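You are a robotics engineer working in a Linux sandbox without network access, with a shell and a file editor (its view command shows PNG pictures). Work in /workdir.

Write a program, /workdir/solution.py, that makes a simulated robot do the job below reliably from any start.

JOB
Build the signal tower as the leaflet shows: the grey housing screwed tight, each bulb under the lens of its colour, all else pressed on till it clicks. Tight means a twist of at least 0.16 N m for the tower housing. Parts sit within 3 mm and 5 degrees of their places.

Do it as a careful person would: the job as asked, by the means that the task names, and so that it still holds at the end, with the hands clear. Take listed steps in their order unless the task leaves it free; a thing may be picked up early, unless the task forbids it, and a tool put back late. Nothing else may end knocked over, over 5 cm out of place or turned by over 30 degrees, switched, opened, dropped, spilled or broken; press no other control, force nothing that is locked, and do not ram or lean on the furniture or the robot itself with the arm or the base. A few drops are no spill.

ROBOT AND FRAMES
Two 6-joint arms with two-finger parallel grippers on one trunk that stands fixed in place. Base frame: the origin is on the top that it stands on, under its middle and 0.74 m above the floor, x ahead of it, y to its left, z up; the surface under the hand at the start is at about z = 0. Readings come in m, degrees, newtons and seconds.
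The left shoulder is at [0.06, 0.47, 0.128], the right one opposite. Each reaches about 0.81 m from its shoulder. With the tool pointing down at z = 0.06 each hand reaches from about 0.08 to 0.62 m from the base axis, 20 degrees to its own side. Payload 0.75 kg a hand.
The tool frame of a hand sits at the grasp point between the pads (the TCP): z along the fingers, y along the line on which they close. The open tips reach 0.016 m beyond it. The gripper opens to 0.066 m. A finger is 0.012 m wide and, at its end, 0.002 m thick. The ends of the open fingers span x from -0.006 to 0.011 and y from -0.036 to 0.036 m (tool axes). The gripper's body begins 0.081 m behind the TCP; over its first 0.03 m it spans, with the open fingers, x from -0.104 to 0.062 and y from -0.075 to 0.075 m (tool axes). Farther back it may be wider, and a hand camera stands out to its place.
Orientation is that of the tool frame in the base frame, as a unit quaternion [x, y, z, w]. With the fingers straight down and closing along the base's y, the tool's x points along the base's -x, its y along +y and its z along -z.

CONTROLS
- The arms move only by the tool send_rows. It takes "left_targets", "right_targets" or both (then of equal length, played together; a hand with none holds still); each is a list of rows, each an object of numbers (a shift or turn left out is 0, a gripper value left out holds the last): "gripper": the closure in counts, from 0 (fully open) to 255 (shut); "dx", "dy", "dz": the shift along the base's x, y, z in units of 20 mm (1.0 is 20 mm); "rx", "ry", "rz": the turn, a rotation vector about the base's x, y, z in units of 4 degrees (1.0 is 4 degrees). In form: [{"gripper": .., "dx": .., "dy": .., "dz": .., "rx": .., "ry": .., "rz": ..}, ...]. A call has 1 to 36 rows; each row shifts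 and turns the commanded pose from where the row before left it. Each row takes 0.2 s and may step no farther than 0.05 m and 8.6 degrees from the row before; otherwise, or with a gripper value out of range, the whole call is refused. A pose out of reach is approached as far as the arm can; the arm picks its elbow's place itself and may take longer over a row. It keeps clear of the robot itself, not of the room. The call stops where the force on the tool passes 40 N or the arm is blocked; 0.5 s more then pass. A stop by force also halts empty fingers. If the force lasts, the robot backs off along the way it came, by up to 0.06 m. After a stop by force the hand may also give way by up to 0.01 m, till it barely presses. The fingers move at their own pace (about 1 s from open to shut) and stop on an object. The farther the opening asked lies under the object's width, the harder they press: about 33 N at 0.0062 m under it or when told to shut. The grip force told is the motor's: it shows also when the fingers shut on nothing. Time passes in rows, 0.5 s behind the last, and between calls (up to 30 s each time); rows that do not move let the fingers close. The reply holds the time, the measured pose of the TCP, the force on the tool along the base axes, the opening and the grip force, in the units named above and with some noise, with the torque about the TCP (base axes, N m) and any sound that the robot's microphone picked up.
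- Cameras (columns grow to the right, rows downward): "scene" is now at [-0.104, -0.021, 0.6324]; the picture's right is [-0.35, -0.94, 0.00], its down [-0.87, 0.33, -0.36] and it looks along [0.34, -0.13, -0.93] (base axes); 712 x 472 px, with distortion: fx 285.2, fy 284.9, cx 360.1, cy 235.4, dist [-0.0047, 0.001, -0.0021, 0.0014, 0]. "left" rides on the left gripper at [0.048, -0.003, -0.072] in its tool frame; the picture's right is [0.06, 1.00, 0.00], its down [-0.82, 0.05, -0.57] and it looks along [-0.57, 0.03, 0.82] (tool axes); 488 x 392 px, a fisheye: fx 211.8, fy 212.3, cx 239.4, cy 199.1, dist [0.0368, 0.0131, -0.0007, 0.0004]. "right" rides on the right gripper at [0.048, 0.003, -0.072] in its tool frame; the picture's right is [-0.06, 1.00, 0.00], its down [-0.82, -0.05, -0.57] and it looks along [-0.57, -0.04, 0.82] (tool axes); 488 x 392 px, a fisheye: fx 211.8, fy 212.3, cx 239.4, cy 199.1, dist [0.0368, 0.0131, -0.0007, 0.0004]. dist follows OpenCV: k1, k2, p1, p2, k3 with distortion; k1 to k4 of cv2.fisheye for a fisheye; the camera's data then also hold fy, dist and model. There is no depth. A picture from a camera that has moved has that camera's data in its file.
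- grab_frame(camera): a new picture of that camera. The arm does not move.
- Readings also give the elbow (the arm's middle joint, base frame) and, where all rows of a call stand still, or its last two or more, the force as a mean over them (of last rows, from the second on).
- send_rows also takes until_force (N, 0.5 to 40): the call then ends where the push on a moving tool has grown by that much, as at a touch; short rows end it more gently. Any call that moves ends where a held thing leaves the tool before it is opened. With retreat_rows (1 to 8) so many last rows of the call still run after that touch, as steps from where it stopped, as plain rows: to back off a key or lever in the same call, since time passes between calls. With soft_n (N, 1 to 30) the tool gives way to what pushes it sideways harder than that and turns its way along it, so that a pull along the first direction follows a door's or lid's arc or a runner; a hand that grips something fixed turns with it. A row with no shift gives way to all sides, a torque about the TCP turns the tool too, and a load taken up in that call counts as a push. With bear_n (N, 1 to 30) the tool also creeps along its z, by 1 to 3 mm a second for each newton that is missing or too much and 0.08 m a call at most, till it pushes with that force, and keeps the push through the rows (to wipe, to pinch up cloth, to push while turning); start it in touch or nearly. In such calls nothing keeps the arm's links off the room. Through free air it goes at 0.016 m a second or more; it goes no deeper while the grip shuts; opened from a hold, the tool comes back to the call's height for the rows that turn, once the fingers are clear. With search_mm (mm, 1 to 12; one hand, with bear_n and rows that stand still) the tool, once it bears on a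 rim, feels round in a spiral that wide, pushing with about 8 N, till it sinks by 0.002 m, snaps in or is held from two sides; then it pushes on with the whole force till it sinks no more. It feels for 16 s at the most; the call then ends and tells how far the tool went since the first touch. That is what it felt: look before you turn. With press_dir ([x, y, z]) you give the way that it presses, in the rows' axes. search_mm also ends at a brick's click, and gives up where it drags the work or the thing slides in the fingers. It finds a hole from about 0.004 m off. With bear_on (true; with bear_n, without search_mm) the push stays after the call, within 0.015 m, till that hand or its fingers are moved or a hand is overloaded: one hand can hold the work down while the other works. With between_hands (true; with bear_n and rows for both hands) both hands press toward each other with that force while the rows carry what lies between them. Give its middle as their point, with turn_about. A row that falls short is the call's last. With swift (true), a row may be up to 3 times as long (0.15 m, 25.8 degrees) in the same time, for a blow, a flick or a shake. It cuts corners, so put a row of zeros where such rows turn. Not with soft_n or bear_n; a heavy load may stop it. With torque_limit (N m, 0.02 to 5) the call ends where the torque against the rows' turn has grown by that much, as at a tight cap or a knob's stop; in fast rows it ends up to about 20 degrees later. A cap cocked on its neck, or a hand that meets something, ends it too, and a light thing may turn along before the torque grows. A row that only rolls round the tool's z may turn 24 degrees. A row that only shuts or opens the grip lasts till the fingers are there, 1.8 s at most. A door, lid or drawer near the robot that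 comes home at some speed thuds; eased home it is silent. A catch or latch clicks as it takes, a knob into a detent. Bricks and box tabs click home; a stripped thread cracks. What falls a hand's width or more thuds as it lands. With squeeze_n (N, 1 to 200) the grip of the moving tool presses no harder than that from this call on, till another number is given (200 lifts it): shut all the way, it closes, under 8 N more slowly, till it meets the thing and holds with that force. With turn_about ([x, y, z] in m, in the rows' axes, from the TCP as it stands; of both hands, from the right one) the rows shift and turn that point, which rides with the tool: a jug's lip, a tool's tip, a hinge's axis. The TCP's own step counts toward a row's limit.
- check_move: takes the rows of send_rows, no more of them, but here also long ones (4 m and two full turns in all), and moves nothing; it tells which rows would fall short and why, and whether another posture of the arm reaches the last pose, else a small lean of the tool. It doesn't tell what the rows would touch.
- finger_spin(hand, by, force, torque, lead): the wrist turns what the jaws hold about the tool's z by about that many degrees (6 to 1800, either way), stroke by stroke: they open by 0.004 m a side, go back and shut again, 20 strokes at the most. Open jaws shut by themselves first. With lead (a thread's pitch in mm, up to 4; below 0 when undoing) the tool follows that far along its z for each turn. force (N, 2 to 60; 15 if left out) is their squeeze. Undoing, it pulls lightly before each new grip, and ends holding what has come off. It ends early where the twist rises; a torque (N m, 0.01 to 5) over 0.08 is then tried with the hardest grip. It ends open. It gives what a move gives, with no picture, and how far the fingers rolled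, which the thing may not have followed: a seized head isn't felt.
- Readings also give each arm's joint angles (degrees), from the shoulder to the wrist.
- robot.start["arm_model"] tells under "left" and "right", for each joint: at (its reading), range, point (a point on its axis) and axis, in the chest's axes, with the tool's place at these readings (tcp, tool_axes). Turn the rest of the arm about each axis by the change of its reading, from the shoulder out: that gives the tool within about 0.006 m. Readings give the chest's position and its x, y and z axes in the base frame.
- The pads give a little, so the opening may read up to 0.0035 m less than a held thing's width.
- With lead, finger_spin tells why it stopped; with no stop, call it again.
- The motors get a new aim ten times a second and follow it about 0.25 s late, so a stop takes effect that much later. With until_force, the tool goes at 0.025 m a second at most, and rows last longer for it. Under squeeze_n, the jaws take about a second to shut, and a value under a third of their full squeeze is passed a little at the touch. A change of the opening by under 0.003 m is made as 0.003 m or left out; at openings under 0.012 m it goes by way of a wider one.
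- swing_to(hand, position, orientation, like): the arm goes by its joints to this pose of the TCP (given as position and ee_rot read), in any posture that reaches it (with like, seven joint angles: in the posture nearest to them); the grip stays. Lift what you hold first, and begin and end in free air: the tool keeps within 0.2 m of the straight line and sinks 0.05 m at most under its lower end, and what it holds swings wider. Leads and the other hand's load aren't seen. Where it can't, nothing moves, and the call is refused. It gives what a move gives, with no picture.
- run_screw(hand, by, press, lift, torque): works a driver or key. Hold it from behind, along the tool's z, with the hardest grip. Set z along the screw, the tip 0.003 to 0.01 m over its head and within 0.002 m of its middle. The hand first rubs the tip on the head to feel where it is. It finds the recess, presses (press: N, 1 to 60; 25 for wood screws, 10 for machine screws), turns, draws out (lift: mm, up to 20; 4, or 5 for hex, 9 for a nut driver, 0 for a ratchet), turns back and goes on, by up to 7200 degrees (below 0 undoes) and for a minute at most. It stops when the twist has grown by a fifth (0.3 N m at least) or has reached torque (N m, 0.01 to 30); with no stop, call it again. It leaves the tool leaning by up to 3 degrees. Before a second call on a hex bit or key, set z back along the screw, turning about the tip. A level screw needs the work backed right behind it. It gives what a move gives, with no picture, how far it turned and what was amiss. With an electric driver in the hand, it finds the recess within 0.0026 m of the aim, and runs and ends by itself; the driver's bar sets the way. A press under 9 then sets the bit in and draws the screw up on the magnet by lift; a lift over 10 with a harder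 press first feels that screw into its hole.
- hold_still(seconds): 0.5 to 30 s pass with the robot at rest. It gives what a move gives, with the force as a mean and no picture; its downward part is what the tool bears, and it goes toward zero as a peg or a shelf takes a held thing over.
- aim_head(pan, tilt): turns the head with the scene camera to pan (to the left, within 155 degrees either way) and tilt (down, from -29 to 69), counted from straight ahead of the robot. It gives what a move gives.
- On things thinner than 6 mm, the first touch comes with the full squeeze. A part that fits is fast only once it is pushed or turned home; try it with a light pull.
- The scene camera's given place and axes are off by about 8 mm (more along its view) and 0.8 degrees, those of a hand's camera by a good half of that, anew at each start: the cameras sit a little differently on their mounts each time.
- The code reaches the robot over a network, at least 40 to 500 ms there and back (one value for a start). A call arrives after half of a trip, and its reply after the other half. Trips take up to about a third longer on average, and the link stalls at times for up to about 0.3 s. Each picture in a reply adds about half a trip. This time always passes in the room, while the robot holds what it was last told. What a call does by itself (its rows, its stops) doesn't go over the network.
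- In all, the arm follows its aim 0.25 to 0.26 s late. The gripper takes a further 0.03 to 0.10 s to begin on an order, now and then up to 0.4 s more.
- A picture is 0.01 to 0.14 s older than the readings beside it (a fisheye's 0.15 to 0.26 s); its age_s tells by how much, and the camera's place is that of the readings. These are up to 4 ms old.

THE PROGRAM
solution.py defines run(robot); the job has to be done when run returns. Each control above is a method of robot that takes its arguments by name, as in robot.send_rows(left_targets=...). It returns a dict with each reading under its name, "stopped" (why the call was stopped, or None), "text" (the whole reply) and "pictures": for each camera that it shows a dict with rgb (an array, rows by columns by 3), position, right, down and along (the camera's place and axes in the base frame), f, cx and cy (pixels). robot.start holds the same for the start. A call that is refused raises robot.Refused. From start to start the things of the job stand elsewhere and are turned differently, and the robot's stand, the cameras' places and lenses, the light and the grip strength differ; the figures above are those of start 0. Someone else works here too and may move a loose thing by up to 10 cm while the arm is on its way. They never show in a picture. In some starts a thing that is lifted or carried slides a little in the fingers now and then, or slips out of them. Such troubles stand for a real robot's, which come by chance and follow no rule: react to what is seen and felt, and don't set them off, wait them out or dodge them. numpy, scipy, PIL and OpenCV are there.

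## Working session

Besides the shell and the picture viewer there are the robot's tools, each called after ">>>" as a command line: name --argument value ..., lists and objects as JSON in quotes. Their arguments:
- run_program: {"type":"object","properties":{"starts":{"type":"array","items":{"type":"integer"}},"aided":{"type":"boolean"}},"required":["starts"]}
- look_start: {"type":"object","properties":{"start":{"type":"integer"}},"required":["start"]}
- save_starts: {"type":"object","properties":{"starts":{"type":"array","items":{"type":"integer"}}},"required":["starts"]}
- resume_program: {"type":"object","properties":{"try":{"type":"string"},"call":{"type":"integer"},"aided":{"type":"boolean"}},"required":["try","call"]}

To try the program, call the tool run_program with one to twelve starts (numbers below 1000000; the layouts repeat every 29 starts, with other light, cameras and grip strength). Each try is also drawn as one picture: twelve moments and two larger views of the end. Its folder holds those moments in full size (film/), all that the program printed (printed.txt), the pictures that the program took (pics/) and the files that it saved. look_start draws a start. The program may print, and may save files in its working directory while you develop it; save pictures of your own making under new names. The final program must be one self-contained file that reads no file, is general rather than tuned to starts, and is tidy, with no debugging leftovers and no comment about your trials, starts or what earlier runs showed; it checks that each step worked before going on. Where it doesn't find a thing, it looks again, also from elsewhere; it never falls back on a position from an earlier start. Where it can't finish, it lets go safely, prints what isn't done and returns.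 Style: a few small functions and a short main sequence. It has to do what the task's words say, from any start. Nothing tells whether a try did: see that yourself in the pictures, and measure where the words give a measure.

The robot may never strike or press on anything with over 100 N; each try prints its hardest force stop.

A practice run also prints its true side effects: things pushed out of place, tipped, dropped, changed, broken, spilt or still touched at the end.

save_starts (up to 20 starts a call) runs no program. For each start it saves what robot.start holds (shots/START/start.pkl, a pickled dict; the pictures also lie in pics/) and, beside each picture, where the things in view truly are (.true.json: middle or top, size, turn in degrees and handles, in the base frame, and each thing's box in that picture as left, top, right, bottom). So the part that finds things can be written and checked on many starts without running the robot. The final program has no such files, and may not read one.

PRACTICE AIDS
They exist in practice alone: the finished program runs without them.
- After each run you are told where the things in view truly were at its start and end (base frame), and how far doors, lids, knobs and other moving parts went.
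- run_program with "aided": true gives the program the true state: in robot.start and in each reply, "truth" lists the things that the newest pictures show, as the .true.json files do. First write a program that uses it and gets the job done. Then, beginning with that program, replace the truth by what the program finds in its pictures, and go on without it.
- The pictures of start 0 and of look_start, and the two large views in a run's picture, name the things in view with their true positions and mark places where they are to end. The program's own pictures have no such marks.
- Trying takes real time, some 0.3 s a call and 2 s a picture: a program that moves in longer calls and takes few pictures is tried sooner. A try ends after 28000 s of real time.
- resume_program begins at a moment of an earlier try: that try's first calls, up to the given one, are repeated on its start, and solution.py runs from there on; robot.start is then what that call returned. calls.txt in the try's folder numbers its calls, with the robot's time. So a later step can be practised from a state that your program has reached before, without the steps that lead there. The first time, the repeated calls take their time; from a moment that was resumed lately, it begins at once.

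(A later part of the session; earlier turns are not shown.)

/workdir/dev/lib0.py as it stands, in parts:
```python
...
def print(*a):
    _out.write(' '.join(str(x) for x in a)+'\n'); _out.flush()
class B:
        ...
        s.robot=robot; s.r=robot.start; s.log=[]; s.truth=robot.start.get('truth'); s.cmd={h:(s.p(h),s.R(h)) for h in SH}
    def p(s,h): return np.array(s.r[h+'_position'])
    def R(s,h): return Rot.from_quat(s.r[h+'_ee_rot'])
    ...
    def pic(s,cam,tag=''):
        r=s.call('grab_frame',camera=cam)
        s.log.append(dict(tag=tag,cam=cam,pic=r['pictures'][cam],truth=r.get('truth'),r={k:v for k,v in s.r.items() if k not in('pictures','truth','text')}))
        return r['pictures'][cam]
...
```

>>> run_program --starts '[1]' --aided true

```text
start 1: the program ran to its end; ended at 138 s after 98 calls; force stops 2, the hardest at 54 N; side effects: none; picture: runs/006_start1/film.png
truly, at the start (base frame, m): tower housing middle [0.307, -0.358, 0.023], turned 57.0 degrees; green bulb middle [0.379, 0.028, 0.008], turned -168.0 degrees; green lens middle [0.347, -0.272, 0.023], turned -76.0 degrees; yellow bulb middle [0.403, 0.08, 0.008], turned 3.0 degrees; yellow lens middle [0.156, 0.113, 0.023], turned 47.0 degrees; red bulb middle [0.367, -0.038, 0.008], turned -122.0 degrees; red lens middle [0.402, -0.134, 0.023], turned 13.0 degrees; tower buzzer middle [0.189, 0.35, 0.016], turned 162.0 degrees; tower cover middle [0.295, -0.125, 0.009], turned -71.0 degrees; bulb block middle [0.29, 0.215, 0.008], turned -90.0 degrees; signal tower leaflet middle [0.605, 0.022, 0.133], turned -80.0 degrees
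truly, at the end (base frame, m): tower housing middle [0.331, -0.377, 0.023], turned 71.0 degrees; green bulb middle [0.379, 0.028, 0.008], turned -168.0 degrees; green lens middle [0.21, -0.389, 0.025], turned -137.0 degrees; yellow bulb middle [0.403, 0.08, 0.008], turned 3.0 degrees; yellow lens middle [0.156, 0.113, 0.023], turned 47.0 degrees; red bulb middle [0.367, -0.038, 0.008], turned -122.0 degrees; red lens middle [0.402, -0.134, 0.023], turned 13.0 degrees; tower buzzer middle [0.202, 0.354, 0.016], turned 164.0 degrees; tower cover middle [0.303, -0.131, 0.009], turned -69.0 degrees; bulb block middle [0.29, 0.215, 0.008], turned -90.0 degrees; signal tower leaflet middle [0.605, 0.022, 0.133], turned -80.0 degrees
```

```bash
cd /workdir; cut -c1-200 runs/006_start1/out.txt; cat > dev/mont.py <<'EOF'
import pickle,cv2,numpy as np,sys
def mont(ims,cols,path='v/a.png',scale=1):
    h=max(i.shape[0] for i in ims); w=max(i.shape[1] for i in ims)
    ims=[cv2.copyMakeBorder(i,0,h-i.shape[0],0,w-i.shape[1],cv2.BORDER_CONSTANT) for i in ims]
    while len(ims)%cols: ims.append(ims[0]*0)
    m=np.vstack([np.hstack(ims[i:i+cols]) for i in range(0,len(ims),cols)])
    cv2.imwrite(path,cv2.resize(m,None,fx=scale,fy=scale,interpolation=cv2.INTER_CUBIC if scale>1 else cv2.INTER_AREA))
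if __name__=='__main__':
    L=pickle.load(open(sys.argv[1]+'/log.pkl','rb'))
    idx=eval(sys.argv[2]); cols=int(sys.argv[3]); sc=float(sys.argv[4]); crop=eval(sys.argv[5]) if len(sys.argv)>5 else None
    ims=[]
    for i in idx:
        if i>=len(L): break
        im=L[i]['pic']['rgb'][:,:,::-1].copy()
        if crop: im=im[crop[1]:crop[3],crop[0]:crop[2]].copy()
        im=cv2.resize(im,None,fx=sc,fy=sc,interpolation=cv2.INTER_CUBIC if sc>1 else cv2.INTER_AREA)
        cv2.putText(im,f"{i} {L[i]['tag']}",(3,14),0,0.45,(0,255,255),1); ims.append(im)
    mont(ims,cols)
EOF
python3 dev/mont.py runs/006_start1 "range(27)" 6 0.75 "(70,0,420,330)"
```

```text
tower housing right t 13.7 p [ 305.8 -359.2   31. ] cmd-p [ 1.8  1.7 -4.4] F [-1.6, -1.7, 3.0] T [-0.05, 0.18, 0.0] w 0.066 0.1
gripped right t 15.7 p [ 305.4 -359.2   29.4] cmd-p [ 2.2  1.7 -2.8] F [-1.6, -0.8, 4.0] T [-0.08, 0.16, 0.0] w 0.0488 32.9
{'name': 'tower housing', 'centre': [0.308, -0.36, 0.023], 'size': [0.05, 0.05, 0.045], 'yaw': 57.0, 'tilt': 0, 'foot_top_z': [0.0, 0.045]}
lifted right t 17.7 p [ 302.8 -360.2  112.5] cmd-p [4.2 2.2 7.5] F [2.1, 0.9, -5.5] T [0.16, -0.23, 0.01] w 0.0488 33.3
{'name': 'tower housing', 'centre': [0.306, -0.362, 0.107], 'size': [0.05, 0.05, 0.045], 'yaw': 56.0, 'tilt': 1, 'foot_top_z': [0.084, 0.13]}
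shown right t 21.4 p [249.2 -21.4 197. ] cmd-p [0.8 1.4 3. ] F [-4.4, -12.0, -5.7] T [0.13, -0.05, -0.02] w 0.0488 32.8
{'name': 'tower housing', 'centre': [0.25, -0.016, 0.186], 'size': [0.05, 0.05, 0.045], 'yaw': 119.0, 'tilt': 2, 'foot_top_z': [0.163, 0.21]}
STOPPED send_rows stopped in row 5 (left hand): the force on the tool passed its limit at 54 N (the readings are from after the stop) (hand on the other arm); the commanded pose is now the measured on
   >> ['stops so far: 1, the hardest at 54 N', 'stopped in row 5 (left hand): the force on the tool passed its limit at 54 N (the readings are from after the stop) (hand on the other arm); the command
   >> ['stops so far: 1, the hardest at 54 N']
   >> ['stops so far: 1, the hardest at 54 N']
   >> ['stops so far: 1, the hardest at 54 N']
   >> ['stops so far: 1, the hardest at 54 N']
   >> ['stops so far: 1, the hardest at 54 N']
   >> ['stops so far: 1, the hardest at 54 N']
   >> ['stops so far: 1, the hardest at 54 N']
   >> ['stops so far: 1, the hardest at 54 N']
   >> ['stops so far: 1, the hardest at 54 N']
STOPPED send_rows stopped in row 1 (right hand): the force on the tool passed its limit at 40 N (the readings are from after the stop); the commanded pose is now the measured one
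   >> ['stops so far: 2, the hardest at 54 N', 'stopped in row 1 (right hand): the force on the tool passed its limit at 40 N (the readings are from after the stop); the commanded pose is now the meas
green lens right t 41.2 p [ 351.7 -274.3   47.4] cmd-p [-15.1  12.5 -40.6] F [-0.4, 0.2, -6.1] T [0.08, -0.23, 0.03] w 0.0657 0.1
   >> ['stops so far: 2, the hardest at 54 N']
gripped right t 43.4 p [ 353.2 -274.8   49.8] cmd-p [-16.6  13.  -43. ] F [-0.5, -0.6, -5.0] T [0.19, -0.2, -0.02] w 0.0 23.4
{'name': 'green lens', 'centre': [0.212, -0.387, 0.025], 'size': [0.05, 0.05, 0.045], 'yaw': -137.0, 'tilt': 90, 'foot_top_z': [-0.008, 0.058]}
   >> ['stops so far: 2, the hardest at 54 N']
lifted right t 45.3 p [ 365.2 -280.9  160.8] cmd-p [-18.2   8.9 -40.8] F [1.3, 0.9, -4.7] T [0.15, -0.19, -0.03] w 0.0 23.0
{'name': 'green lens', 'centre': [0.21, -0.389, 0.025], 'size': [0.05, 0.05, 0.045], 'yaw': -137.0, 'tilt': 90, 'foot_top_z': [-0.006, 0.056]}
   >> ['stops so far: 2, the hardest at 54 N']
shown right t 48.5 p [270.3 -30.3 251.4] cmd-p [-20.3  10.3 -51.4] F [-5.9, -12.3, -7.2] T [0.14, -0.12, -0.04] w 0.0 23.0
{'name': 'green lens', 'centre': [0.21, -0.389, 0.025], 'size': [0.05, 0.05, 0.045], 'yaw': -137.0, 'tilt': 90, 'foot_top_z': [-0.006, 0.056]}
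   >> ['stops so far: 2, the hardest at 54 N']
   >> ['stops so far: 2, the hardest at 54 N']
   >> ['stops so far: 2, the hardest at 54 N']
   >> ['stops so far: 2, the hardest at 54 N']
   >> ['stops so far: 2, the hardest at 54 N']
   >> ['stops so far: 2, the hardest at 54 N']
   >> ['stops so far: 2, the hardest at 54 N']
   >> ['stops so far: 2, the hardest at 54 N']
   >> ['stops so far: 2, the hardest at 54 N']
   >> ['stops so far: 2, the hardest at 54 N']
   >> ['stops so far: 2, the hardest at 54 N']
   >> ['stops so far: 2, the hardest at 54 N']
tower cover right t 69.8 p [ 297.2 -124.2   35. ] cmd-p [-21.   12.1 -57.1] F [-0.1, 0.8, 3.3] T [-0.25, 0.11, 0.06] w 0.0655 0.0
   >> ['stops so far: 2, the hardest at 54 N']
gripped right t 72.0 p [ 296.  -121.8   35.7] cmd-p [-19.8   9.7 -57.8] F [-1.2, -2.1, 7.6] T [-0.02, -0.04, 0.02] w 0.0 24.3
{'name': 'tower cover', 'centre': [0.303, -0.13, 0.009], 'size': [0.05, 0.05, 0.017], 'yaw': -69.0, 'tilt': 0, 'foot_top_z': [0.0, 0.017]}
   >> ['stops so far: 2, the hardest at 54 N']
lifted right t 74.1 p [ 313.9 -134.7  154.8] cmd-p [-18.9   9.7 -34.8] F [0.4, 1.9, -5.4] T [0.22, -0.11, -0.03] w 0.0 24.0
{'name': 'tower cover', 'centre': [0.303, -0.131, 0.009], 'size': [0.05, 0.05, 0.017], 'yaw': -69.0, 'tilt': 0, 'foot_top_z': [0.0, 0.017]}
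   >> ['stops so far: 2, the hardest at 54 N']
shown right t 76.3 p [273.2 -31.7 250.1] cmd-p [-23.2  11.7 -50.1] F [-6.0, -12.1, -6.5] T [0.13, -0.13, -0.02] w 0.0 23.8
{'name': 'tower cover', 'centre': [0.303, -0.131, 0.009], 'size': [0.05, 0.05, 0.017], 'yaw': -69.0, 'tilt': 0, 'foot_top_z': [0.0, 0.017]}
   >> ['stops so far: 2, the hardest at 54 N']
   >> ['stops so far: 2, the hardest at 54 N']
   >> ['stops so far: 2, the hardest at 54 N']
   >> ['stops so far: 2, the hardest at 54 N']
   >> ['stops so far: 2, the hardest at 54 N']
   >> ['stops so far: 2, the hardest at 54 N']
   >> ['stops so far: 2, the hardest at 54 N']
   >> ['stops so far: 2, the hardest at 54 N']
   >> ['stops so far: 2, the hardest at 54 N']
   >> ['stops so far: 2, the hardest at 54 N']
   >> ['stops so far: 2, the hardest at 54 N']
   >> ['stops so far: 2, the hardest at 54 N']
   >> ["left hand out of reach, approached as far as the arm can: row 3 (row 3: the arm would meet the robot's body; short by 0.01 m and 1.0 degrees)", 'stops so far: 2, the hardest at 54 N']
   >> ['stops so far: 2, the hardest at 54 N']
tower buzzer left t 101.8 p [186.4 354.9  19.7] cmd-p [ -4.8 -12.8   8. ] F [-3.8, 5.4, -0.1] T [-0.18, -0.15, 0.03] w 0.066 0.1
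   >> ['stops so far: 2, the hardest at 54 N']
gripped left t 104.1 p [186.8 354.1  20.1] cmd-p [ -5.2 -12.    7.6] F [-2.0, 3.6, -0.4] T [-0.16, -0.08, 0.03] w 0.0484 32.9
{'name': 'tower buzzer', 'centre': [0.19, 0.35, 0.016], 'size': [0.05, 0.05, 0.031], 'yaw': 161.0, 'tilt': 0, 'foot_top_z': [0.0, 0.031]}
   >> ['stops so far: 2, the hardest at 54 N']
lifted left t 106.2 p [192.3 361.4 105.4] cmd-p [ -3.3 -11.4  14.6] F [2.3, -2.3, -6.2] T [-0.16, -0.16, 0.01] w 0.0484 32.4
{'name': 'tower buzzer', 'centre': [0.196, 0.357, 0.102], 'size': [0.05, 0.05, 0.031], 'yaw': 164.0, 'tilt': 4, 'foot_top_z': [0.084, 0.12]}
   >> ['stops so far: 2, the hardest at 54 N']
shown left t 109.7 p [260.   32.5 186.7] cmd-p [-10.  -12.5  13.3] F [-4.9, 10.2, -4.7] T [-0.13, -0.15, 0.04] w 0.0484 33.2
{'name': 'tower buzzer', 'centre': [0.259, 0.026, 0.183], 'size': [0.05, 0.05, 0.031], 'yaw': 118.0, 'tilt': 4, 'foot_top_z': [0.165, 0.201]}
   >> ['stops so far: 2, the hardest at 54 N']
   >> ['stops so far: 2, the hardest at 54 N']
   >> ['stops so far: 2, the hardest at 54 N']
   >> ['stops so far: 2, the hardest at 54 N']
   >> ['stops so far: 2, the hardest at 54 N']
   >> ['stops so far: 2, the hardest at 54 N']
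   >> ['stops so far: 2, the hardest at 54 N']
   >> ['stops so far: 2, the hardest at 54 N']
   >> ['stops so far: 2, the hardest at 54 N']
   >> ['stops so far: 2, the hardest at 54 N']
   >> ['stops so far: 2, the hardest at 54 N']
   >> ['stops so far: 2, the hardest at 54 N']
   >> ['stops so far: 2, the hardest at 54 N']
```

View /workdir/v/a.png

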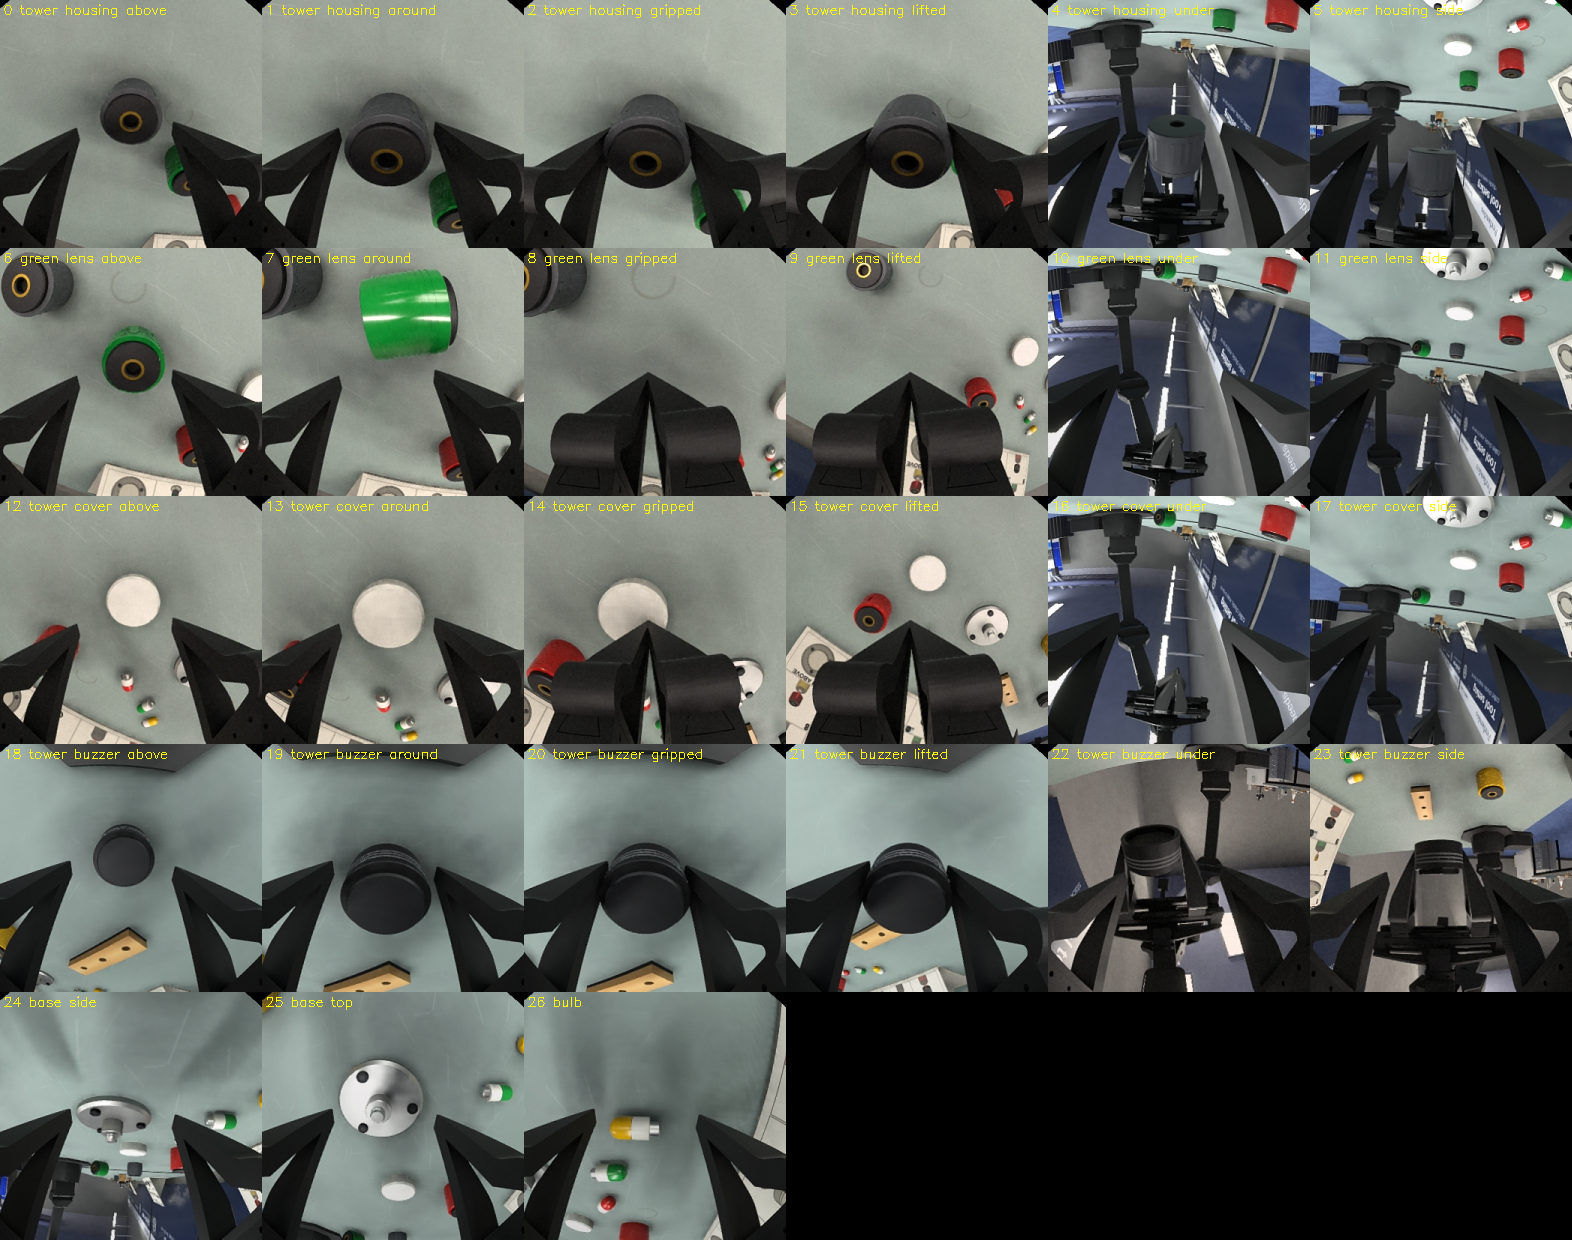

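```bash
cd /workdir; python3 - <<'EOF'
import sys; sys.path.insert(0,'dev')
from mont import *
L=pickle.load(open('runs/006_start1/log.pkl','rb'))
def c(i,x,y,r,flip=False,g=1):
    im=L[i]['pic']['rgb'][max(0,y-r):y+r,x-r:x+r,::-1]
    im=(255*(im/255.)**g).astype('uint8')
    if flip: im=im[::-1,::-1]
    return cv2.resize(im,(400,400),interpolation=cv2.INTER_CUBIC)
mont([c(4,240,195,55,1,.6),c(5,232,230,50,1,.6),c(22,210,145,55,1,.6),c(23,240,150,50,1,.6),c(24,222,170,60,1),c(25,228,142,65),c(26,215,180,45),c(7,265,90,80),c(2,238,190,75,0,.6),c(20,235,190,75,0,.6),c(13,238,155,60),c(6,248,152,60)],4)
EOF
```

```text
(no output)
```

View /workdir/v/a.png

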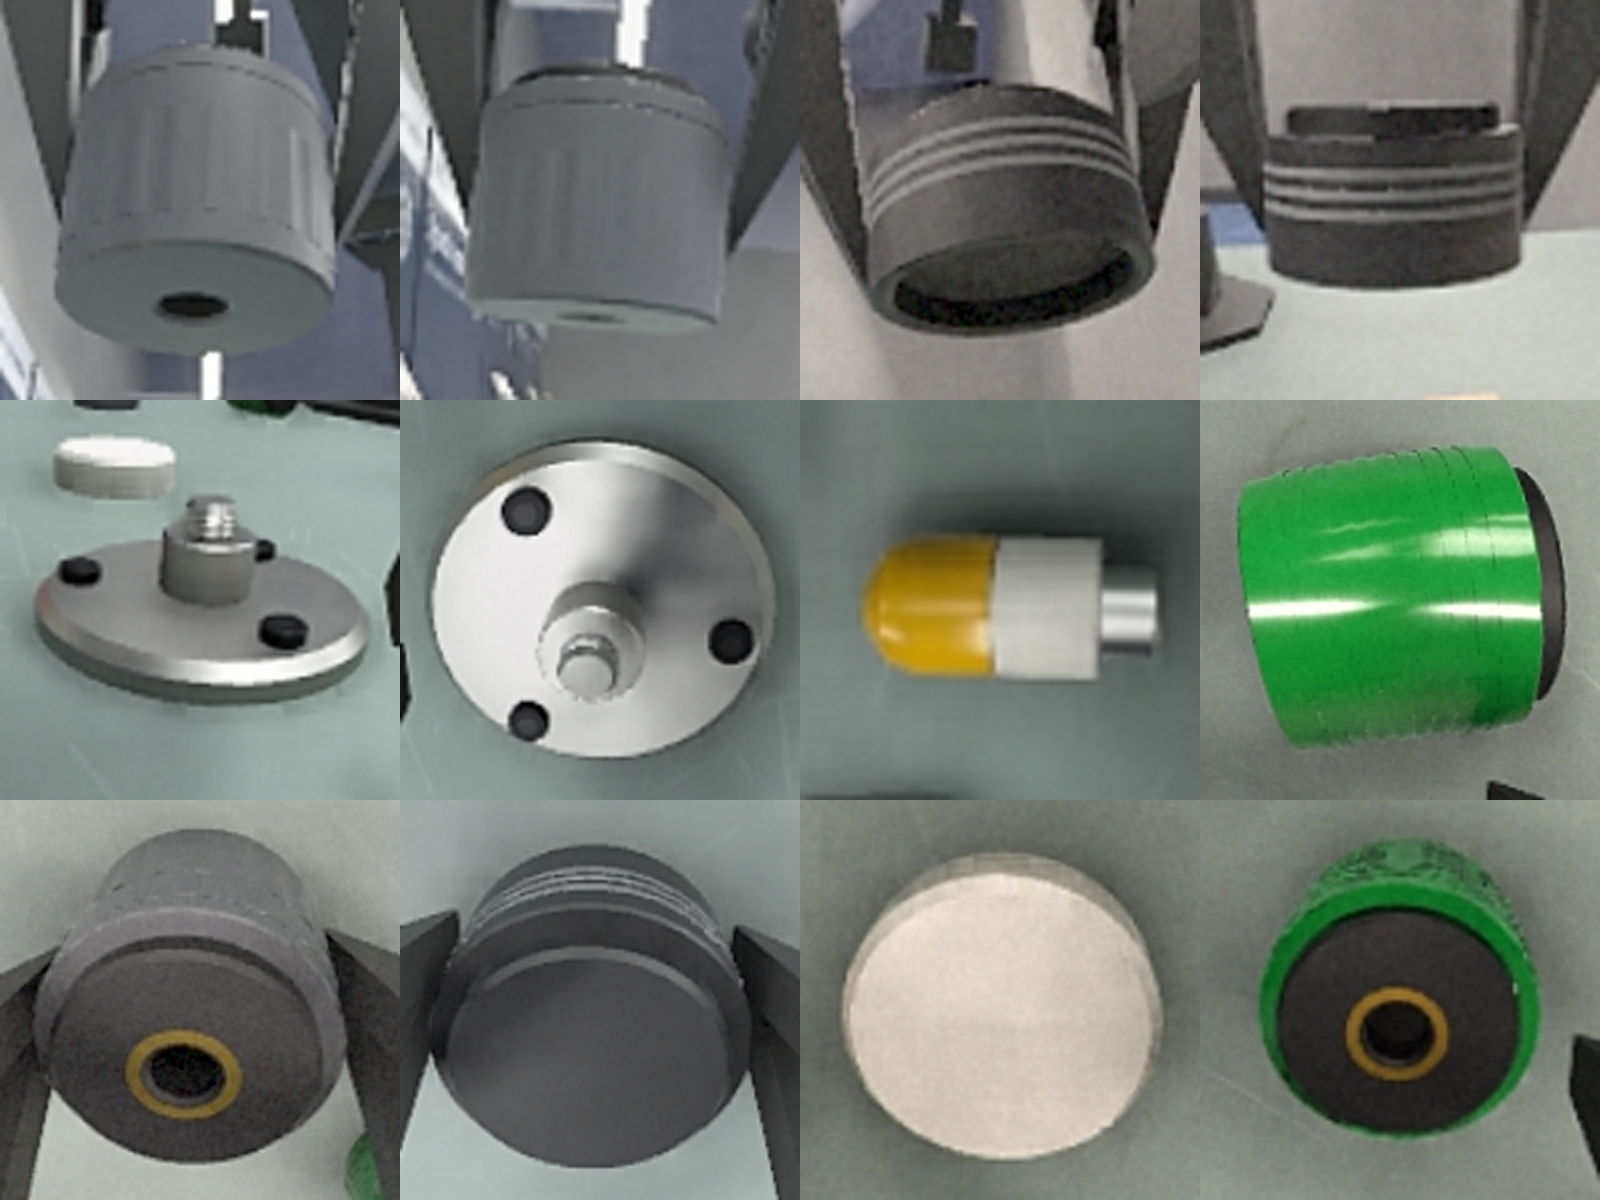

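```bash
cd /workdir/dev; cat > fit0.py <<'EOF'
import numpy as np, cv2, pickle
from scipy.spatial.transform import Rotation as Rot
MM=1e-3
def unit(v): return v/np.linalg.norm(v,axis=-1,keepdims=True)
class Cam:
    def __init__(s,pic):
        s.pic=pic; s.p=np.array(pic['position'],float)
        s.R=Rot.from_matrix(np.array([pic['right'],pic['down'],pic['along']]).T).as_matrix()
        s.f=np.array([pic['f'],pic['fy']]); s.c=np.array([pic['cx'],pic['cy']]); s.k=np.array(pic['dist']); s.fish=pic['model']=='fisheye'
        s.rgb=pic['rgb']; s.img=cv2.GaussianBlur(np.sqrt(s.rgb.astype(np.float32)/255),(0,0),0.6)
    def pix(s,Q):
        x,y,z=Q[...,0],Q[...,1],Q[...,2]; k=s.k
        if s.fish:
            r=np.hypot(x,y)+1e-12; t=np.arctan2(r,z); t2=t*t
            g=t*(1+t2*(k[0]+t2*(k[1]+t2*(k[2]+t2*k[3]))))/r
            return np.stack([x*g,y*g],-1)*s.f+s.c
        x=x/z;y=y/z;r2=x*x+y*y;g=1+r2*(k[0]+r2*(k[1]+r2*k[4]))
        return np.stack([x*g+2*k[2]*x*y+k[3]*(r2+2*x*x),y*g+k[2]*(r2+2*y*y)+2*k[3]*x*y],-1)*s.f+s.c
    def proj(s,P): return s.pix((P-s.p)@s.R)
    def rays(s,uv):
        uv=np.array(uv,float).reshape(-1,1,2); K=np.array([[s.f[0],0,s.c[0]],[0,s.f[1],s.c[1]],[0,0,1]])
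        n=(cv2.fisheye.undistortPoints(uv,K,s.k) if s.fish else cv2.undistortPoints(uv,K,s.k)).reshape(-1,2)
        return unit(np.c_[n,np.ones(len(n))])@s.R.T
    def sample(s,uv,img=None):
        uv=uv.astype(np.float32)
        return cv2.remap(s.img if img is None else img,uv[...,0],uv[...,1],cv2.INTER_LINEAR,borderMode=cv2.BORDER_REPLICATE)
# solids (r,z0,z1); circles (r,z,part) part: 0 all, 1 near, -1 far
SOCK=dict(solids=[(25,0,40),(20,40,44.5)],circles=[(25,0,1),(25,40,-1),(20,40,1),(19.7,44.3,-1),(7.5,45,0),(5.5,45,0)],walls=[(25,0,40)])
SHAPES={'tower housing':SOCK,'green lens':SOCK,'red lens':SOCK,'yellow lens':SOCK,
 'tower buzzer':dict(solids=[(25,0,26),(20,26,30.5)],circles=[(25,0,1),(25,26,-1),(19.7,30.3,-1)],walls=[(25,0,26)]),
 'tower cover':dict(solids=[(25,0,16)],circles=[(25,0,1),(24.6,16,-1)],walls=[(25,0,15)])}
def outline(shape,foot,axis,eye,n=36):
    d=eye-foot; h=d@axis; e1=d-h*axis; D=np.linalg.norm(e1); e1=e1/D; e2=np.cross(axis,e1)
    D/=MM;h/=MM;P=[];T=[];G=[]
    for gi,(r,z,part) in enumerate(shape['circles']):
        m=max(12,int(n*np.sqrt(r/25))); a=(np.arange(m)+.5)*2*np.pi/m
        near=np.cos(a)*D>r
        a=a[(part==0)|(near==(part>0))]
        P.append(np.c_[r*np.cos(a),r*np.sin(a),np.full(len(a),z)]);T.append(np.c_[-np.sin(a),np.cos(a),0*a]);G+=[gi]*len(a)
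    for gi,(r,z0,z1) in enumerate(shape['walls']):
        if D>r*1.1:
            for sg in(-1,1):
                a=sg*np.arccos(r/D); z=np.linspace(z0,z1,int((z1-z0)/6)+3)[1:-1]
                P.append(np.c_[0*z+r*np.cos(a),0*z+r*np.sin(a),z]);T.append(np.tile([0,0,-sg],(len(z),1)));G+=[20+gi]*len(z)
    P=np.vstack(P);T=np.vstack(T);G=np.array(G)
    ray=P[:,None]+unit([D,0,h]-P)[:,None]*np.arange(1,60,1.5)[:,None]
    rr=np.hypot(ray[...,0],ray[...,1]); ok=np.ones(len(P),bool)
    for r,z0,z1 in shape['solids']: ok&=~((rr<r-.3)&(ray[...,2]>z0+.2)&(ray[...,2]<z1-.2)).any(1)
    B=np.array([e1,e2,axis])
    return foot+P[ok]@B*MM,T[ok]@B,G[ok]
def normals(cam,P,T):
    uv=cam.proj(P); t=unit(cam.proj(P+T*1e-4)-uv); return uv,np.c_[-t[:,1],t[:,0]]
def usable(cam,uv):
    H,W=cam.rgb.shape[:2]
    ok=(uv[:,0]>3)&(uv[:,0]<W-4)&(uv[:,1]>3)&(uv[:,1]<H-4)
    if cam.fish:
        ok&=np.linalg.norm(uv-cam.c,axis=1)<238
        ok&=cam.sample(uv[None],cam.mask)[0]==0
    return ok
def edges(cam,uv,n,reach):
    s=np.arange(-reach-1,reach+1.01,0.5)
    prof=cam.sample(uv[:,None]+n[:,None]*s[:,None])
    g=np.linalg.norm(prof[:,2:]-prof[:,:-2],axis=2); s=s[1:-1]
    peak=(g[:,1:-1]>=g[:,2:])&(g[:,1:-1]>g[:,:-2])
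    sc=np.where(peak,np.minimum(g[:,1:-1],.06)*np.exp(-.5*(s[1:-1]/reach)**2)+.1*g[:,1:-1],0)
    i=sc.argmax(1)+1; k=np.arange(len(uv)); a,b,c=g[k,i-1],g[k,i],g[k,i+1]
    off=s[i]+.25*(a-c)/np.minimum(a-2*b+c,-1e-9)
    w=np.clip((b-.012)/.04,0,1)*(sc.max(1)>0)
    return np.where(w>0,off,0),w
def shift_search(cam,uv,n,R):
    gx=cv2.Sobel(cv2.GaussianBlur(cam.img,(0,0),1),-1,1,0)/8; gy=cv2.Sobel(cv2.GaussianBlur(cam.img,(0,0),1),-1,0,1)/8
    S=np.stack(np.meshgrid(np.arange(-R,R+1),np.arange(-R,R+1)),-1).reshape(-1,2)
    q=uv[None]+S[:,None]
    X=cam.sample(q,gx);Y=cam.sample(q,gy)
    a=np.linalg.norm(X*n[:,0:1]+Y*n[:,1:2],axis=2); b=np.linalg.norm(-X*n[:,1:2]+Y*n[:,0:1],axis=2)
    sc=np.clip((a-b)/.03,0,1).mean(1); return S[sc.argmax()],sc.max()
EOF
cat > an1.py <<'EOF'
from fit0 import *
from mont import mont
import sys
Z=np.array([0,0,1.])
def fmask(cam):
    m=np.zeros(cam.rgb.shape[:2],np.uint8)
    cv2.fillPoly(m,[np.array([[180,148],[182,200],[150,345],[330,345],[288,200],[290,148],[488,215],[488,392],[0,392],[0,225]])],1); return m
def pnp(cam,objs,dbg=None):
    p0,R0=cam.p.copy(),cam.R.copy(); meas=[]
    for name,foot in objs:
        P,T,G=outline(SHAPES[name],foot,Z,cam.p); uv,n=normals(cam,P,T); ok=usable(cam,uv)
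        if ok.mean()<.7: continue
        S,sc=shift_search(cam,uv[ok],n[ok],28)
        if sc>.5: meas.append((name,foot,P[ok],uv[ok]+S,n[ok]))
    if len(meas)<2: return None
    def solve(P,q,n,w,sig):
        for it in range(3):
            r=((cam.proj(P)-q)*n).sum(1); J=[]
            for k in range(6):
                e=np.zeros(6);e[k]=1e-5
                J.append(((cam.pix((P-cam.p-e[:3])@(Rot.from_rotvec(e[3:]).as_matrix()@cam.R))-q)*n).sum(1)-r)
            J=np.array(J).T/1e-5; W=w/(1+(r/sig)**2)
            x=np.r_[cam.p-p0,Rot.from_matrix(cam.R@R0.T).as_rotvec()]; L=np.diag([1/.02**2]*3+[1/.1**2]*3)*sig**2
            H=J.T@(J*W[:,None])+L
            d=-np.linalg.solve(H,J.T@(W*r)+L@x); cam.p=cam.p+d[:3]; cam.R=Rot.from_rotvec(d[3:]).as_matrix()@cam.R
        return r,W,H
    solve(*[np.vstack([m[i] for m in meas]) for i in(2,3,4)],1,4)
    for reach in(5,4,3,2,2):
        o=[outline(SHAPES[m[0]],m[1],Z,cam.p) for m in meas]
        P,T=[np.vstack([a[i] for a in o]) for i in(0,1)]; G=np.concatenate([[m[0][-4:]+str(g) for g in a[2]] for a,m in zip(o,meas)])
        uv,n=normals(cam,P,T); ok=usable(cam,uv); P,T,uv,n,G=P[ok],T[ok],uv[ok],n[ok],G[ok]
        off,w=edges(cam,uv,n,reach); r,W,H=solve(P,uv+n*off[:,None],n,w,reach/4)
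    if dbg is not None:
        im=cv2.resize(cam.rgb[:,:,::-1],None,fx=2,fy=2,interpolation=cv2.INTER_CUBIC)
        for u in cam.proj(P): cv2.circle(im,(int(u[0]*2+1),int(u[1]*2+1)),1,(255,0,255),-1)
        dbg.append(im)
    mmpp=np.linalg.norm(P-cam.p,axis=1)/212*1000
    return dict(dp=cam.p-p0,dR=Rot.from_matrix(cam.R@R0.T).as_rotvec(),n=len(meas),fit=W.mean(),G=G,r=r*mmpp,w=w,p=cam.p,R=cam.R,cov=np.linalg.inv(H))
if __name__=='__main__':
    allG=[];allr=[];out={}
    for run in sys.argv[1:]:
        L=pickle.load(open(run+'/log.pkl','rb')); dbg=[];res=[]
        for l in L:
            if l['cam']=='scene': continue
            cam=Cam(l['pic']); cam.mask=fmask(cam)
            objs=[(t['name'],np.array(t['centre'][:2]+[0.])) for t in l['truth'] if t['name'] in SHAPES]
            o=pnp(cam,objs,dbg)
            if o is None or o['fit']<.5: continue
            allG+=list(o['G'][o['w']>.5]);allr+=list(o['r'][o['w']>.5]); o['l']={k:v for k,v in l.items() if k!='pic'}; o['pic']={k:v for k,v in l['pic'].items() if k!='rgb'}; res.append(o)
            h=l['cam']; Rt=Rot.from_quat(l['r'][h+'_ee_rot']).as_matrix(); tcp=np.array(l['r'][h+'_position'])
            dt=o['dp']+np.cross(o['dR'],tcp-l['pic']['position'])
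            if run==sys.argv[1]: print(h[0],o['n'],'%.2f'%o['fit'],'dTCP',np.round(dt*1000,1),'dR',np.round(np.degrees(o['dR']),1),'tool',np.round(np.degrees(o['dR']@Rt),1),np.round(l['r'][h+'_joint angles']).astype(int))
        out[run]=res
    pickle.dump(out,open('/workdir/v/pnp.pkl','wb'))
    allG=np.array(allG);allr=np.array(allr)
    print({g:(round(float(np.median(allr[allG==g])),2),int((allG==g).sum())) for g in sorted(set(allG.tolist()))})
    mont(dbg[:2],2,'/workdir/v/a.png',0.8)
EOF
python3 an1.py ../runs/005_start1 ../runs/005_start9 ../runs/005_start16
```

```text
r 2 0.64 dTCP [-11.8  10.2  12.7] dR [ 0.7 -3.3  0.6] tool [-0.7 -3.4 -0.4] [ 67  21   0  89 -18  64  72]
r 3 0.57 dTCP [-5.7  0.9  5.7] dR [-3.4 -1.5  0.3] tool [ 3.   1.9 -1.4] [ 48   4   0 102   4  54  -8]
r 3 0.60 dTCP [-6.8  6.7 11.4] dR [ 0.1 -2.6 -2.1] tool [ 0.8 -2.6  2.1] [ 66  39   0  39 -14  95  58]
r 3 0.54 dTCP [-1.1 -0.7 11.4] dR [-0.8 -2.9 -0. ] tool [ 2.3 -1.9  0. ] [ 60 -10   0 116  -1  72  26]
r 2 0.60 dTCP [-3.1 -4.6  5.6] dR [-1.5 -4.  -0.7] tool [ 4.   1.7 -0. ] [ 72  16   0  81   5  74 -21]
r 2 0.61 dTCP [ 5.  -5.5 11.9] dR [-3.  -1.  -0.8] tool [1.9 2.5 0.5] [ 46 -18   0 116   5  73 -27]
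r 2 0.59 dTCP [-0.5 -3.4  7.4] dR [-2.6 -2.3 -0.1] tool [ 2.6  2.3 -0.2] [ 56  17   0  90   3  66 -28]
r 4 0.58 dTCP [ 2.8 -2.6  8.6] dR [-2.  -4.3 -0.7] tool [3.  3.6 0.9] [ 64  10   0  87   0  85 -52]
r 3 0.50 dTCP [-7.6  2.2  6.5] dR [-1.7 -4.4 -1. ] tool [ 4.2 -2.1  0.9] [63 20  0 74 -2 85 20]
r 2 0.60 dTCP [-5.6  6.8 12.9] dR [ 0.4 -1.8 -0.9] tool [ 0.1 -1.9  1. ] [ 63  24   0  72 -16  75  59]
r 2 0.64 dTCP [-5.6  3.3 14.3] dR [-0.3 -3.2 -2. ] tool [ 0.6 -3.2  2. ] [58 31  0 52  1 97 53]
r 2 0.60 dTCP [-1.9 -0.6 16.3] dR [-0.4 -3.  -0.6] tool [ 1.9 -2.2  1.1] [65 18  0 79  7 96 29]
r 2 0.60 dTCP [ 0.7 -2.6 13.7] dR [-1.  -1.7 -0.6] tool [1.9 0.5 0.7] [ 66  26   0  76   1  81 -10]
r 4 0.53 dTCP [-10.5   3.4   5.9] dR [-2.  -4.9 -2.6] tool [ 4.3 -2.   3.4] [ 60  43   0  30   3 116  16]
l 3 0.57 dTCP [ 1.  -1.2  4. ] dR [ 0.1 -0.1 -2.1] tool [ 0.  -0.1  2.1] [60  2  0 94 -3 82 56]
l 5 0.58 dTCP [ 3.7 -1.5  4.4] dR [-0.4 -1.4 -1.8] tool [-0.9 -0.2  2.1] [ 44   3   0  96  12  74 -55]
l 3 0.57 dTCP [ 4.1 -1.3  7.5] dR [ 1.3  0.9 -2.2] tool [-0.4  1.1  2.5] [ 62  30   0  56 -14  85  52]
l 4 0.53 dTCP [ 4.  -0.3  4.4] dR [-0.4 -0.1 -2.2] tool [-0.  -0.3  2.2] [63 13  0 78  2 92  7]
l 2 0.54 dTCP [ 1.6 -3.5  5.4] dR [ 0.  -1.9 -2.5] tool [-2.   0.5  2.3] [ 58  -4   0 118  -2  70 -43]
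l 2 0.57 dTCP [-1.7 -4.9  8.5] dR [ 1.5 -1.9 -2.1] tool [-2.5 -0.1  2. ] [57 12  0 84 -1 88  8]
l 2 0.65 dTCP [ 0.9 -3.8 -1.3] dR [ 1.5  0.1 -2.1] tool [-1.5  0.   2.1] [ 55  -2   0 106   0  77  56]
{'lens0': (0.49, 1154), 'lens1': (0.48, 1199), 'lens2': (-0.54, 1062), 'lens20': (-0.24, 969), 'lens3': (-0.67, 1153), 'lens4': (1.66, 1381), 'lens5': (0.27, 1167), 'over0': (0.62, 437), 'over1': (0.2, 726), 'over20': (-0.09, 206), 'sing0': (0.59, 411), 'sing1': (0.38, 459), 'sing2': (-0.25, 372), 'sing20': (-0.01, 341), 'sing3': (-1.06, 371), 'sing4': (1.4, 493), 'sing5': (0.34, 415), 'zzer0': (0.23, 330), 'zzer1': (0.38, 362), 'zzer2': (-0.44, 312), 'zzer20': (-0.29, 204)}
```

```bash
cd /workdir/dev; cat > geo.py <<'EOF'
from fit0 import *
from an1 import fmask
from mont import mont
from scipy.optimize import least_squares
import copy
Z=np.array([0,0,1.])
def overlay(cam,P,sc=5,size=400):
    uv=cam.proj(P); c=(uv.max(0)+uv.min(0))/2; sc=size/((uv.max(0)-uv.min(0)).max()*1.2)
    M=np.array([[sc,0,size/2-c[0]*sc],[0,sc,size/2-c[1]*sc]])
    im=cv2.warpAffine((255*(cam.rgb[:,:,::-1]/255.)**.7).astype('uint8'),M,(size,size),flags=cv2.INTER_CUBIC)
    for u in uv@M[:,:2].T+M[:,2]: cv2.circle(im,(int(round(u[0])),int(round(u[1]))),1,(255,0,255),-1)
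    return im
def fit5(cam,shape,foot,axis,reaches=(5,4,3,2,2),tsig=.1,n=48):
    a0=axis.copy()
    for reach in reaches:
        P,T,G=outline(shape,foot,axis,cam.p,n); uv,nn=normals(cam,P,T); ok=usable(cam,uv); P,T,G,uv,nn=P[ok],T[ok],G[ok],uv[ok],nn[ok]
        off,w=edges(cam,uv,nn,reach); r=-off; sig=reach/4
        for it in range(3):
            J=np.array([((cam.proj(P+e*1e-5)-uv)*nn).sum(1) for e in np.eye(3)]+[((cam.proj(P+np.cross(e,P-foot)*1e-5)-uv)*nn).sum(1) for e in np.eye(3)]).T/1e-5
            W=w/(1+(r/sig)**2); L=np.diag([1/.02**2]*3+[1/tsig**2]*3)*sig**2
            d=np.linalg.solve(J.T@(J*W[:,None])+L,J.T@(W*off)-L@np.r_[0,0,0,np.cross(a0,axis)]); r=J@d-off
        foot=foot+d[:3]; axis=Rot.from_rotvec(d[3:]).apply(axis)
    return foot,axis,P,G,r,W,nn,J
def init(cam,shape,foot,axis=Z,R=28):
    P,T,G=outline(shape,foot,axis,cam.p); uv,n=normals(cam,P,T); ok=usable(cam,uv)
    if ok.mean()<.6: return None,0
    S,sc=shift_search(cam,uv[ok],n[ok],R); c=foot+axis*.02
    return cam.p+cam.rays(cam.proj(c)+S)[0]*np.linalg.norm(c-cam.p)-axis*.02,sc
def calib(shape,views,free,iters=6):
    for it in range(iters):
        A=[];b=[];dbg=[];ws=[]
        for v in views:
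            cam=v[0]; v[1],v[2],P,G,r,W,nn,J=fit5(cam,shape,v[1],v[2],(4,3,2,2) if it==0 else (2,1.5))
            rad=P-v[1]; rad=unit(rad-(rad@v[2])[:,None]*v[2]); uv=cam.proj(P)
            jr=((cam.proj(P+rad*1e-5)-uv)*nn).sum(1)*100; jz=((cam.proj(P+v[2]*1e-5)-uv)*nn).sum(1)*100
            K=np.array([(jr if k==0 else jz)*np.isin(G,gs) for gs,k in free]).T; sw=np.sqrt(W)
            Jw=J*sw[:,None]; Q=np.eye(len(r))-Jw@np.linalg.pinv(Jw,1e-6)
            A.append(Q@(K*sw[:,None])); b.append(-Q@(r*sw)); dbg.append(overlay(cam,P)); ws.append(W.mean())
        A=np.vstack(A);b=np.concatenate(b); d=np.linalg.solve(A.T@A+np.eye(len(free))*.3,A.T@b)*1.3
        for (gs,k),x in zip(free,d):
            for g in gs:
                c=list(shape['circles'][g]); c[k]+=x; shape['circles'][g]=tuple(c)
    print([(round(float(c[0]),2),round(float(c[1]),2),c[2]) for c in shape['circles']],len(views),np.round(np.mean(ws),2))
    return dbg
if __name__=='__main__':
    logs=[l for run in('006_start1','005_start1','005_start9','005_start16') for l in pickle.load(open(f'../runs/{run}/log.pkl','rb')) if l['cam']!='scene']
    def views(key,shape,dmax=.2):
        V=[]
        for l in logs:
            for t in l['truth']:
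                if key in t['name'] and t['tilt']==0 and t['foot_top_z'][0]==0 and np.linalg.norm(l['pic']['position']-t['centre'])<dmax:
                    cam=Cam(l['pic']); cam.mask=fmask(cam); f,sc=init(cam,shape,np.array(t['centre'][:2]+[0.]))
                    if sc>.55: V.append([cam,f,Z])
        return V
    out=[]
    s=dict(solids=[(25,0,40),(21,40,44)],circles=[(25,0,1),(25,40,-1),(21,40,1),(20.5,44.3,-1),(8.5,45,0),(6,45,0)],walls=[(25,0,40)])
    for key in('lens','housing'):
        s1=copy.deepcopy(s); out+=calib(s1,views(key,s1),[([0],1),([1,2],1),([2],0),([3],0),([4],0),([5],0),([0],0)])[:3]
    s=dict(solids=[(25,0,26),(21,26,30)],circles=[(25,0,1),(25,26,-1),(20.5,30.3,-1)],walls=[(25,0,26)])
    out+=calib(s,views('buzzer',s,.25),[([1],1),([2],0),([0],0)])[:3]
    s=dict(solids=[(25,0,16)],circles=[(25,0,1),(24.6,16,-1),(23.5,17,1)],walls=[(25,0,15)])
    out+=calib(s,views('cover',s),[([1],0),([2],0),([0],0)])[:3]
    mont(out,6,'/workdir/v/a.png',.7)
EOF
python3 geo.py
```

```text
[(24.82, -0.67, 1), (25.0, 39.6, -1), (21.48, 39.6, 1), (21.03, 44.3, -1), (8.96, 45.0, 0), (6.23, 45.0, 0)] 7 0.61
[(24.46, 1.18, 1), (25.0, 39.75, -1), (21.06, 39.75, 1), (21.09, 44.3, -1), (8.86, 45.0, 0), (6.25, 45.0, 0)] 7 0.63
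[(25.08, 0.0, 1), (25.0, 24.69, -1), (19.98, 30.3, -1)] 14 0.69
[(23.32, 0.0, 1), (24.95, 16.0, -1), (25.31, 17.0, 1)] 5 0.76
```

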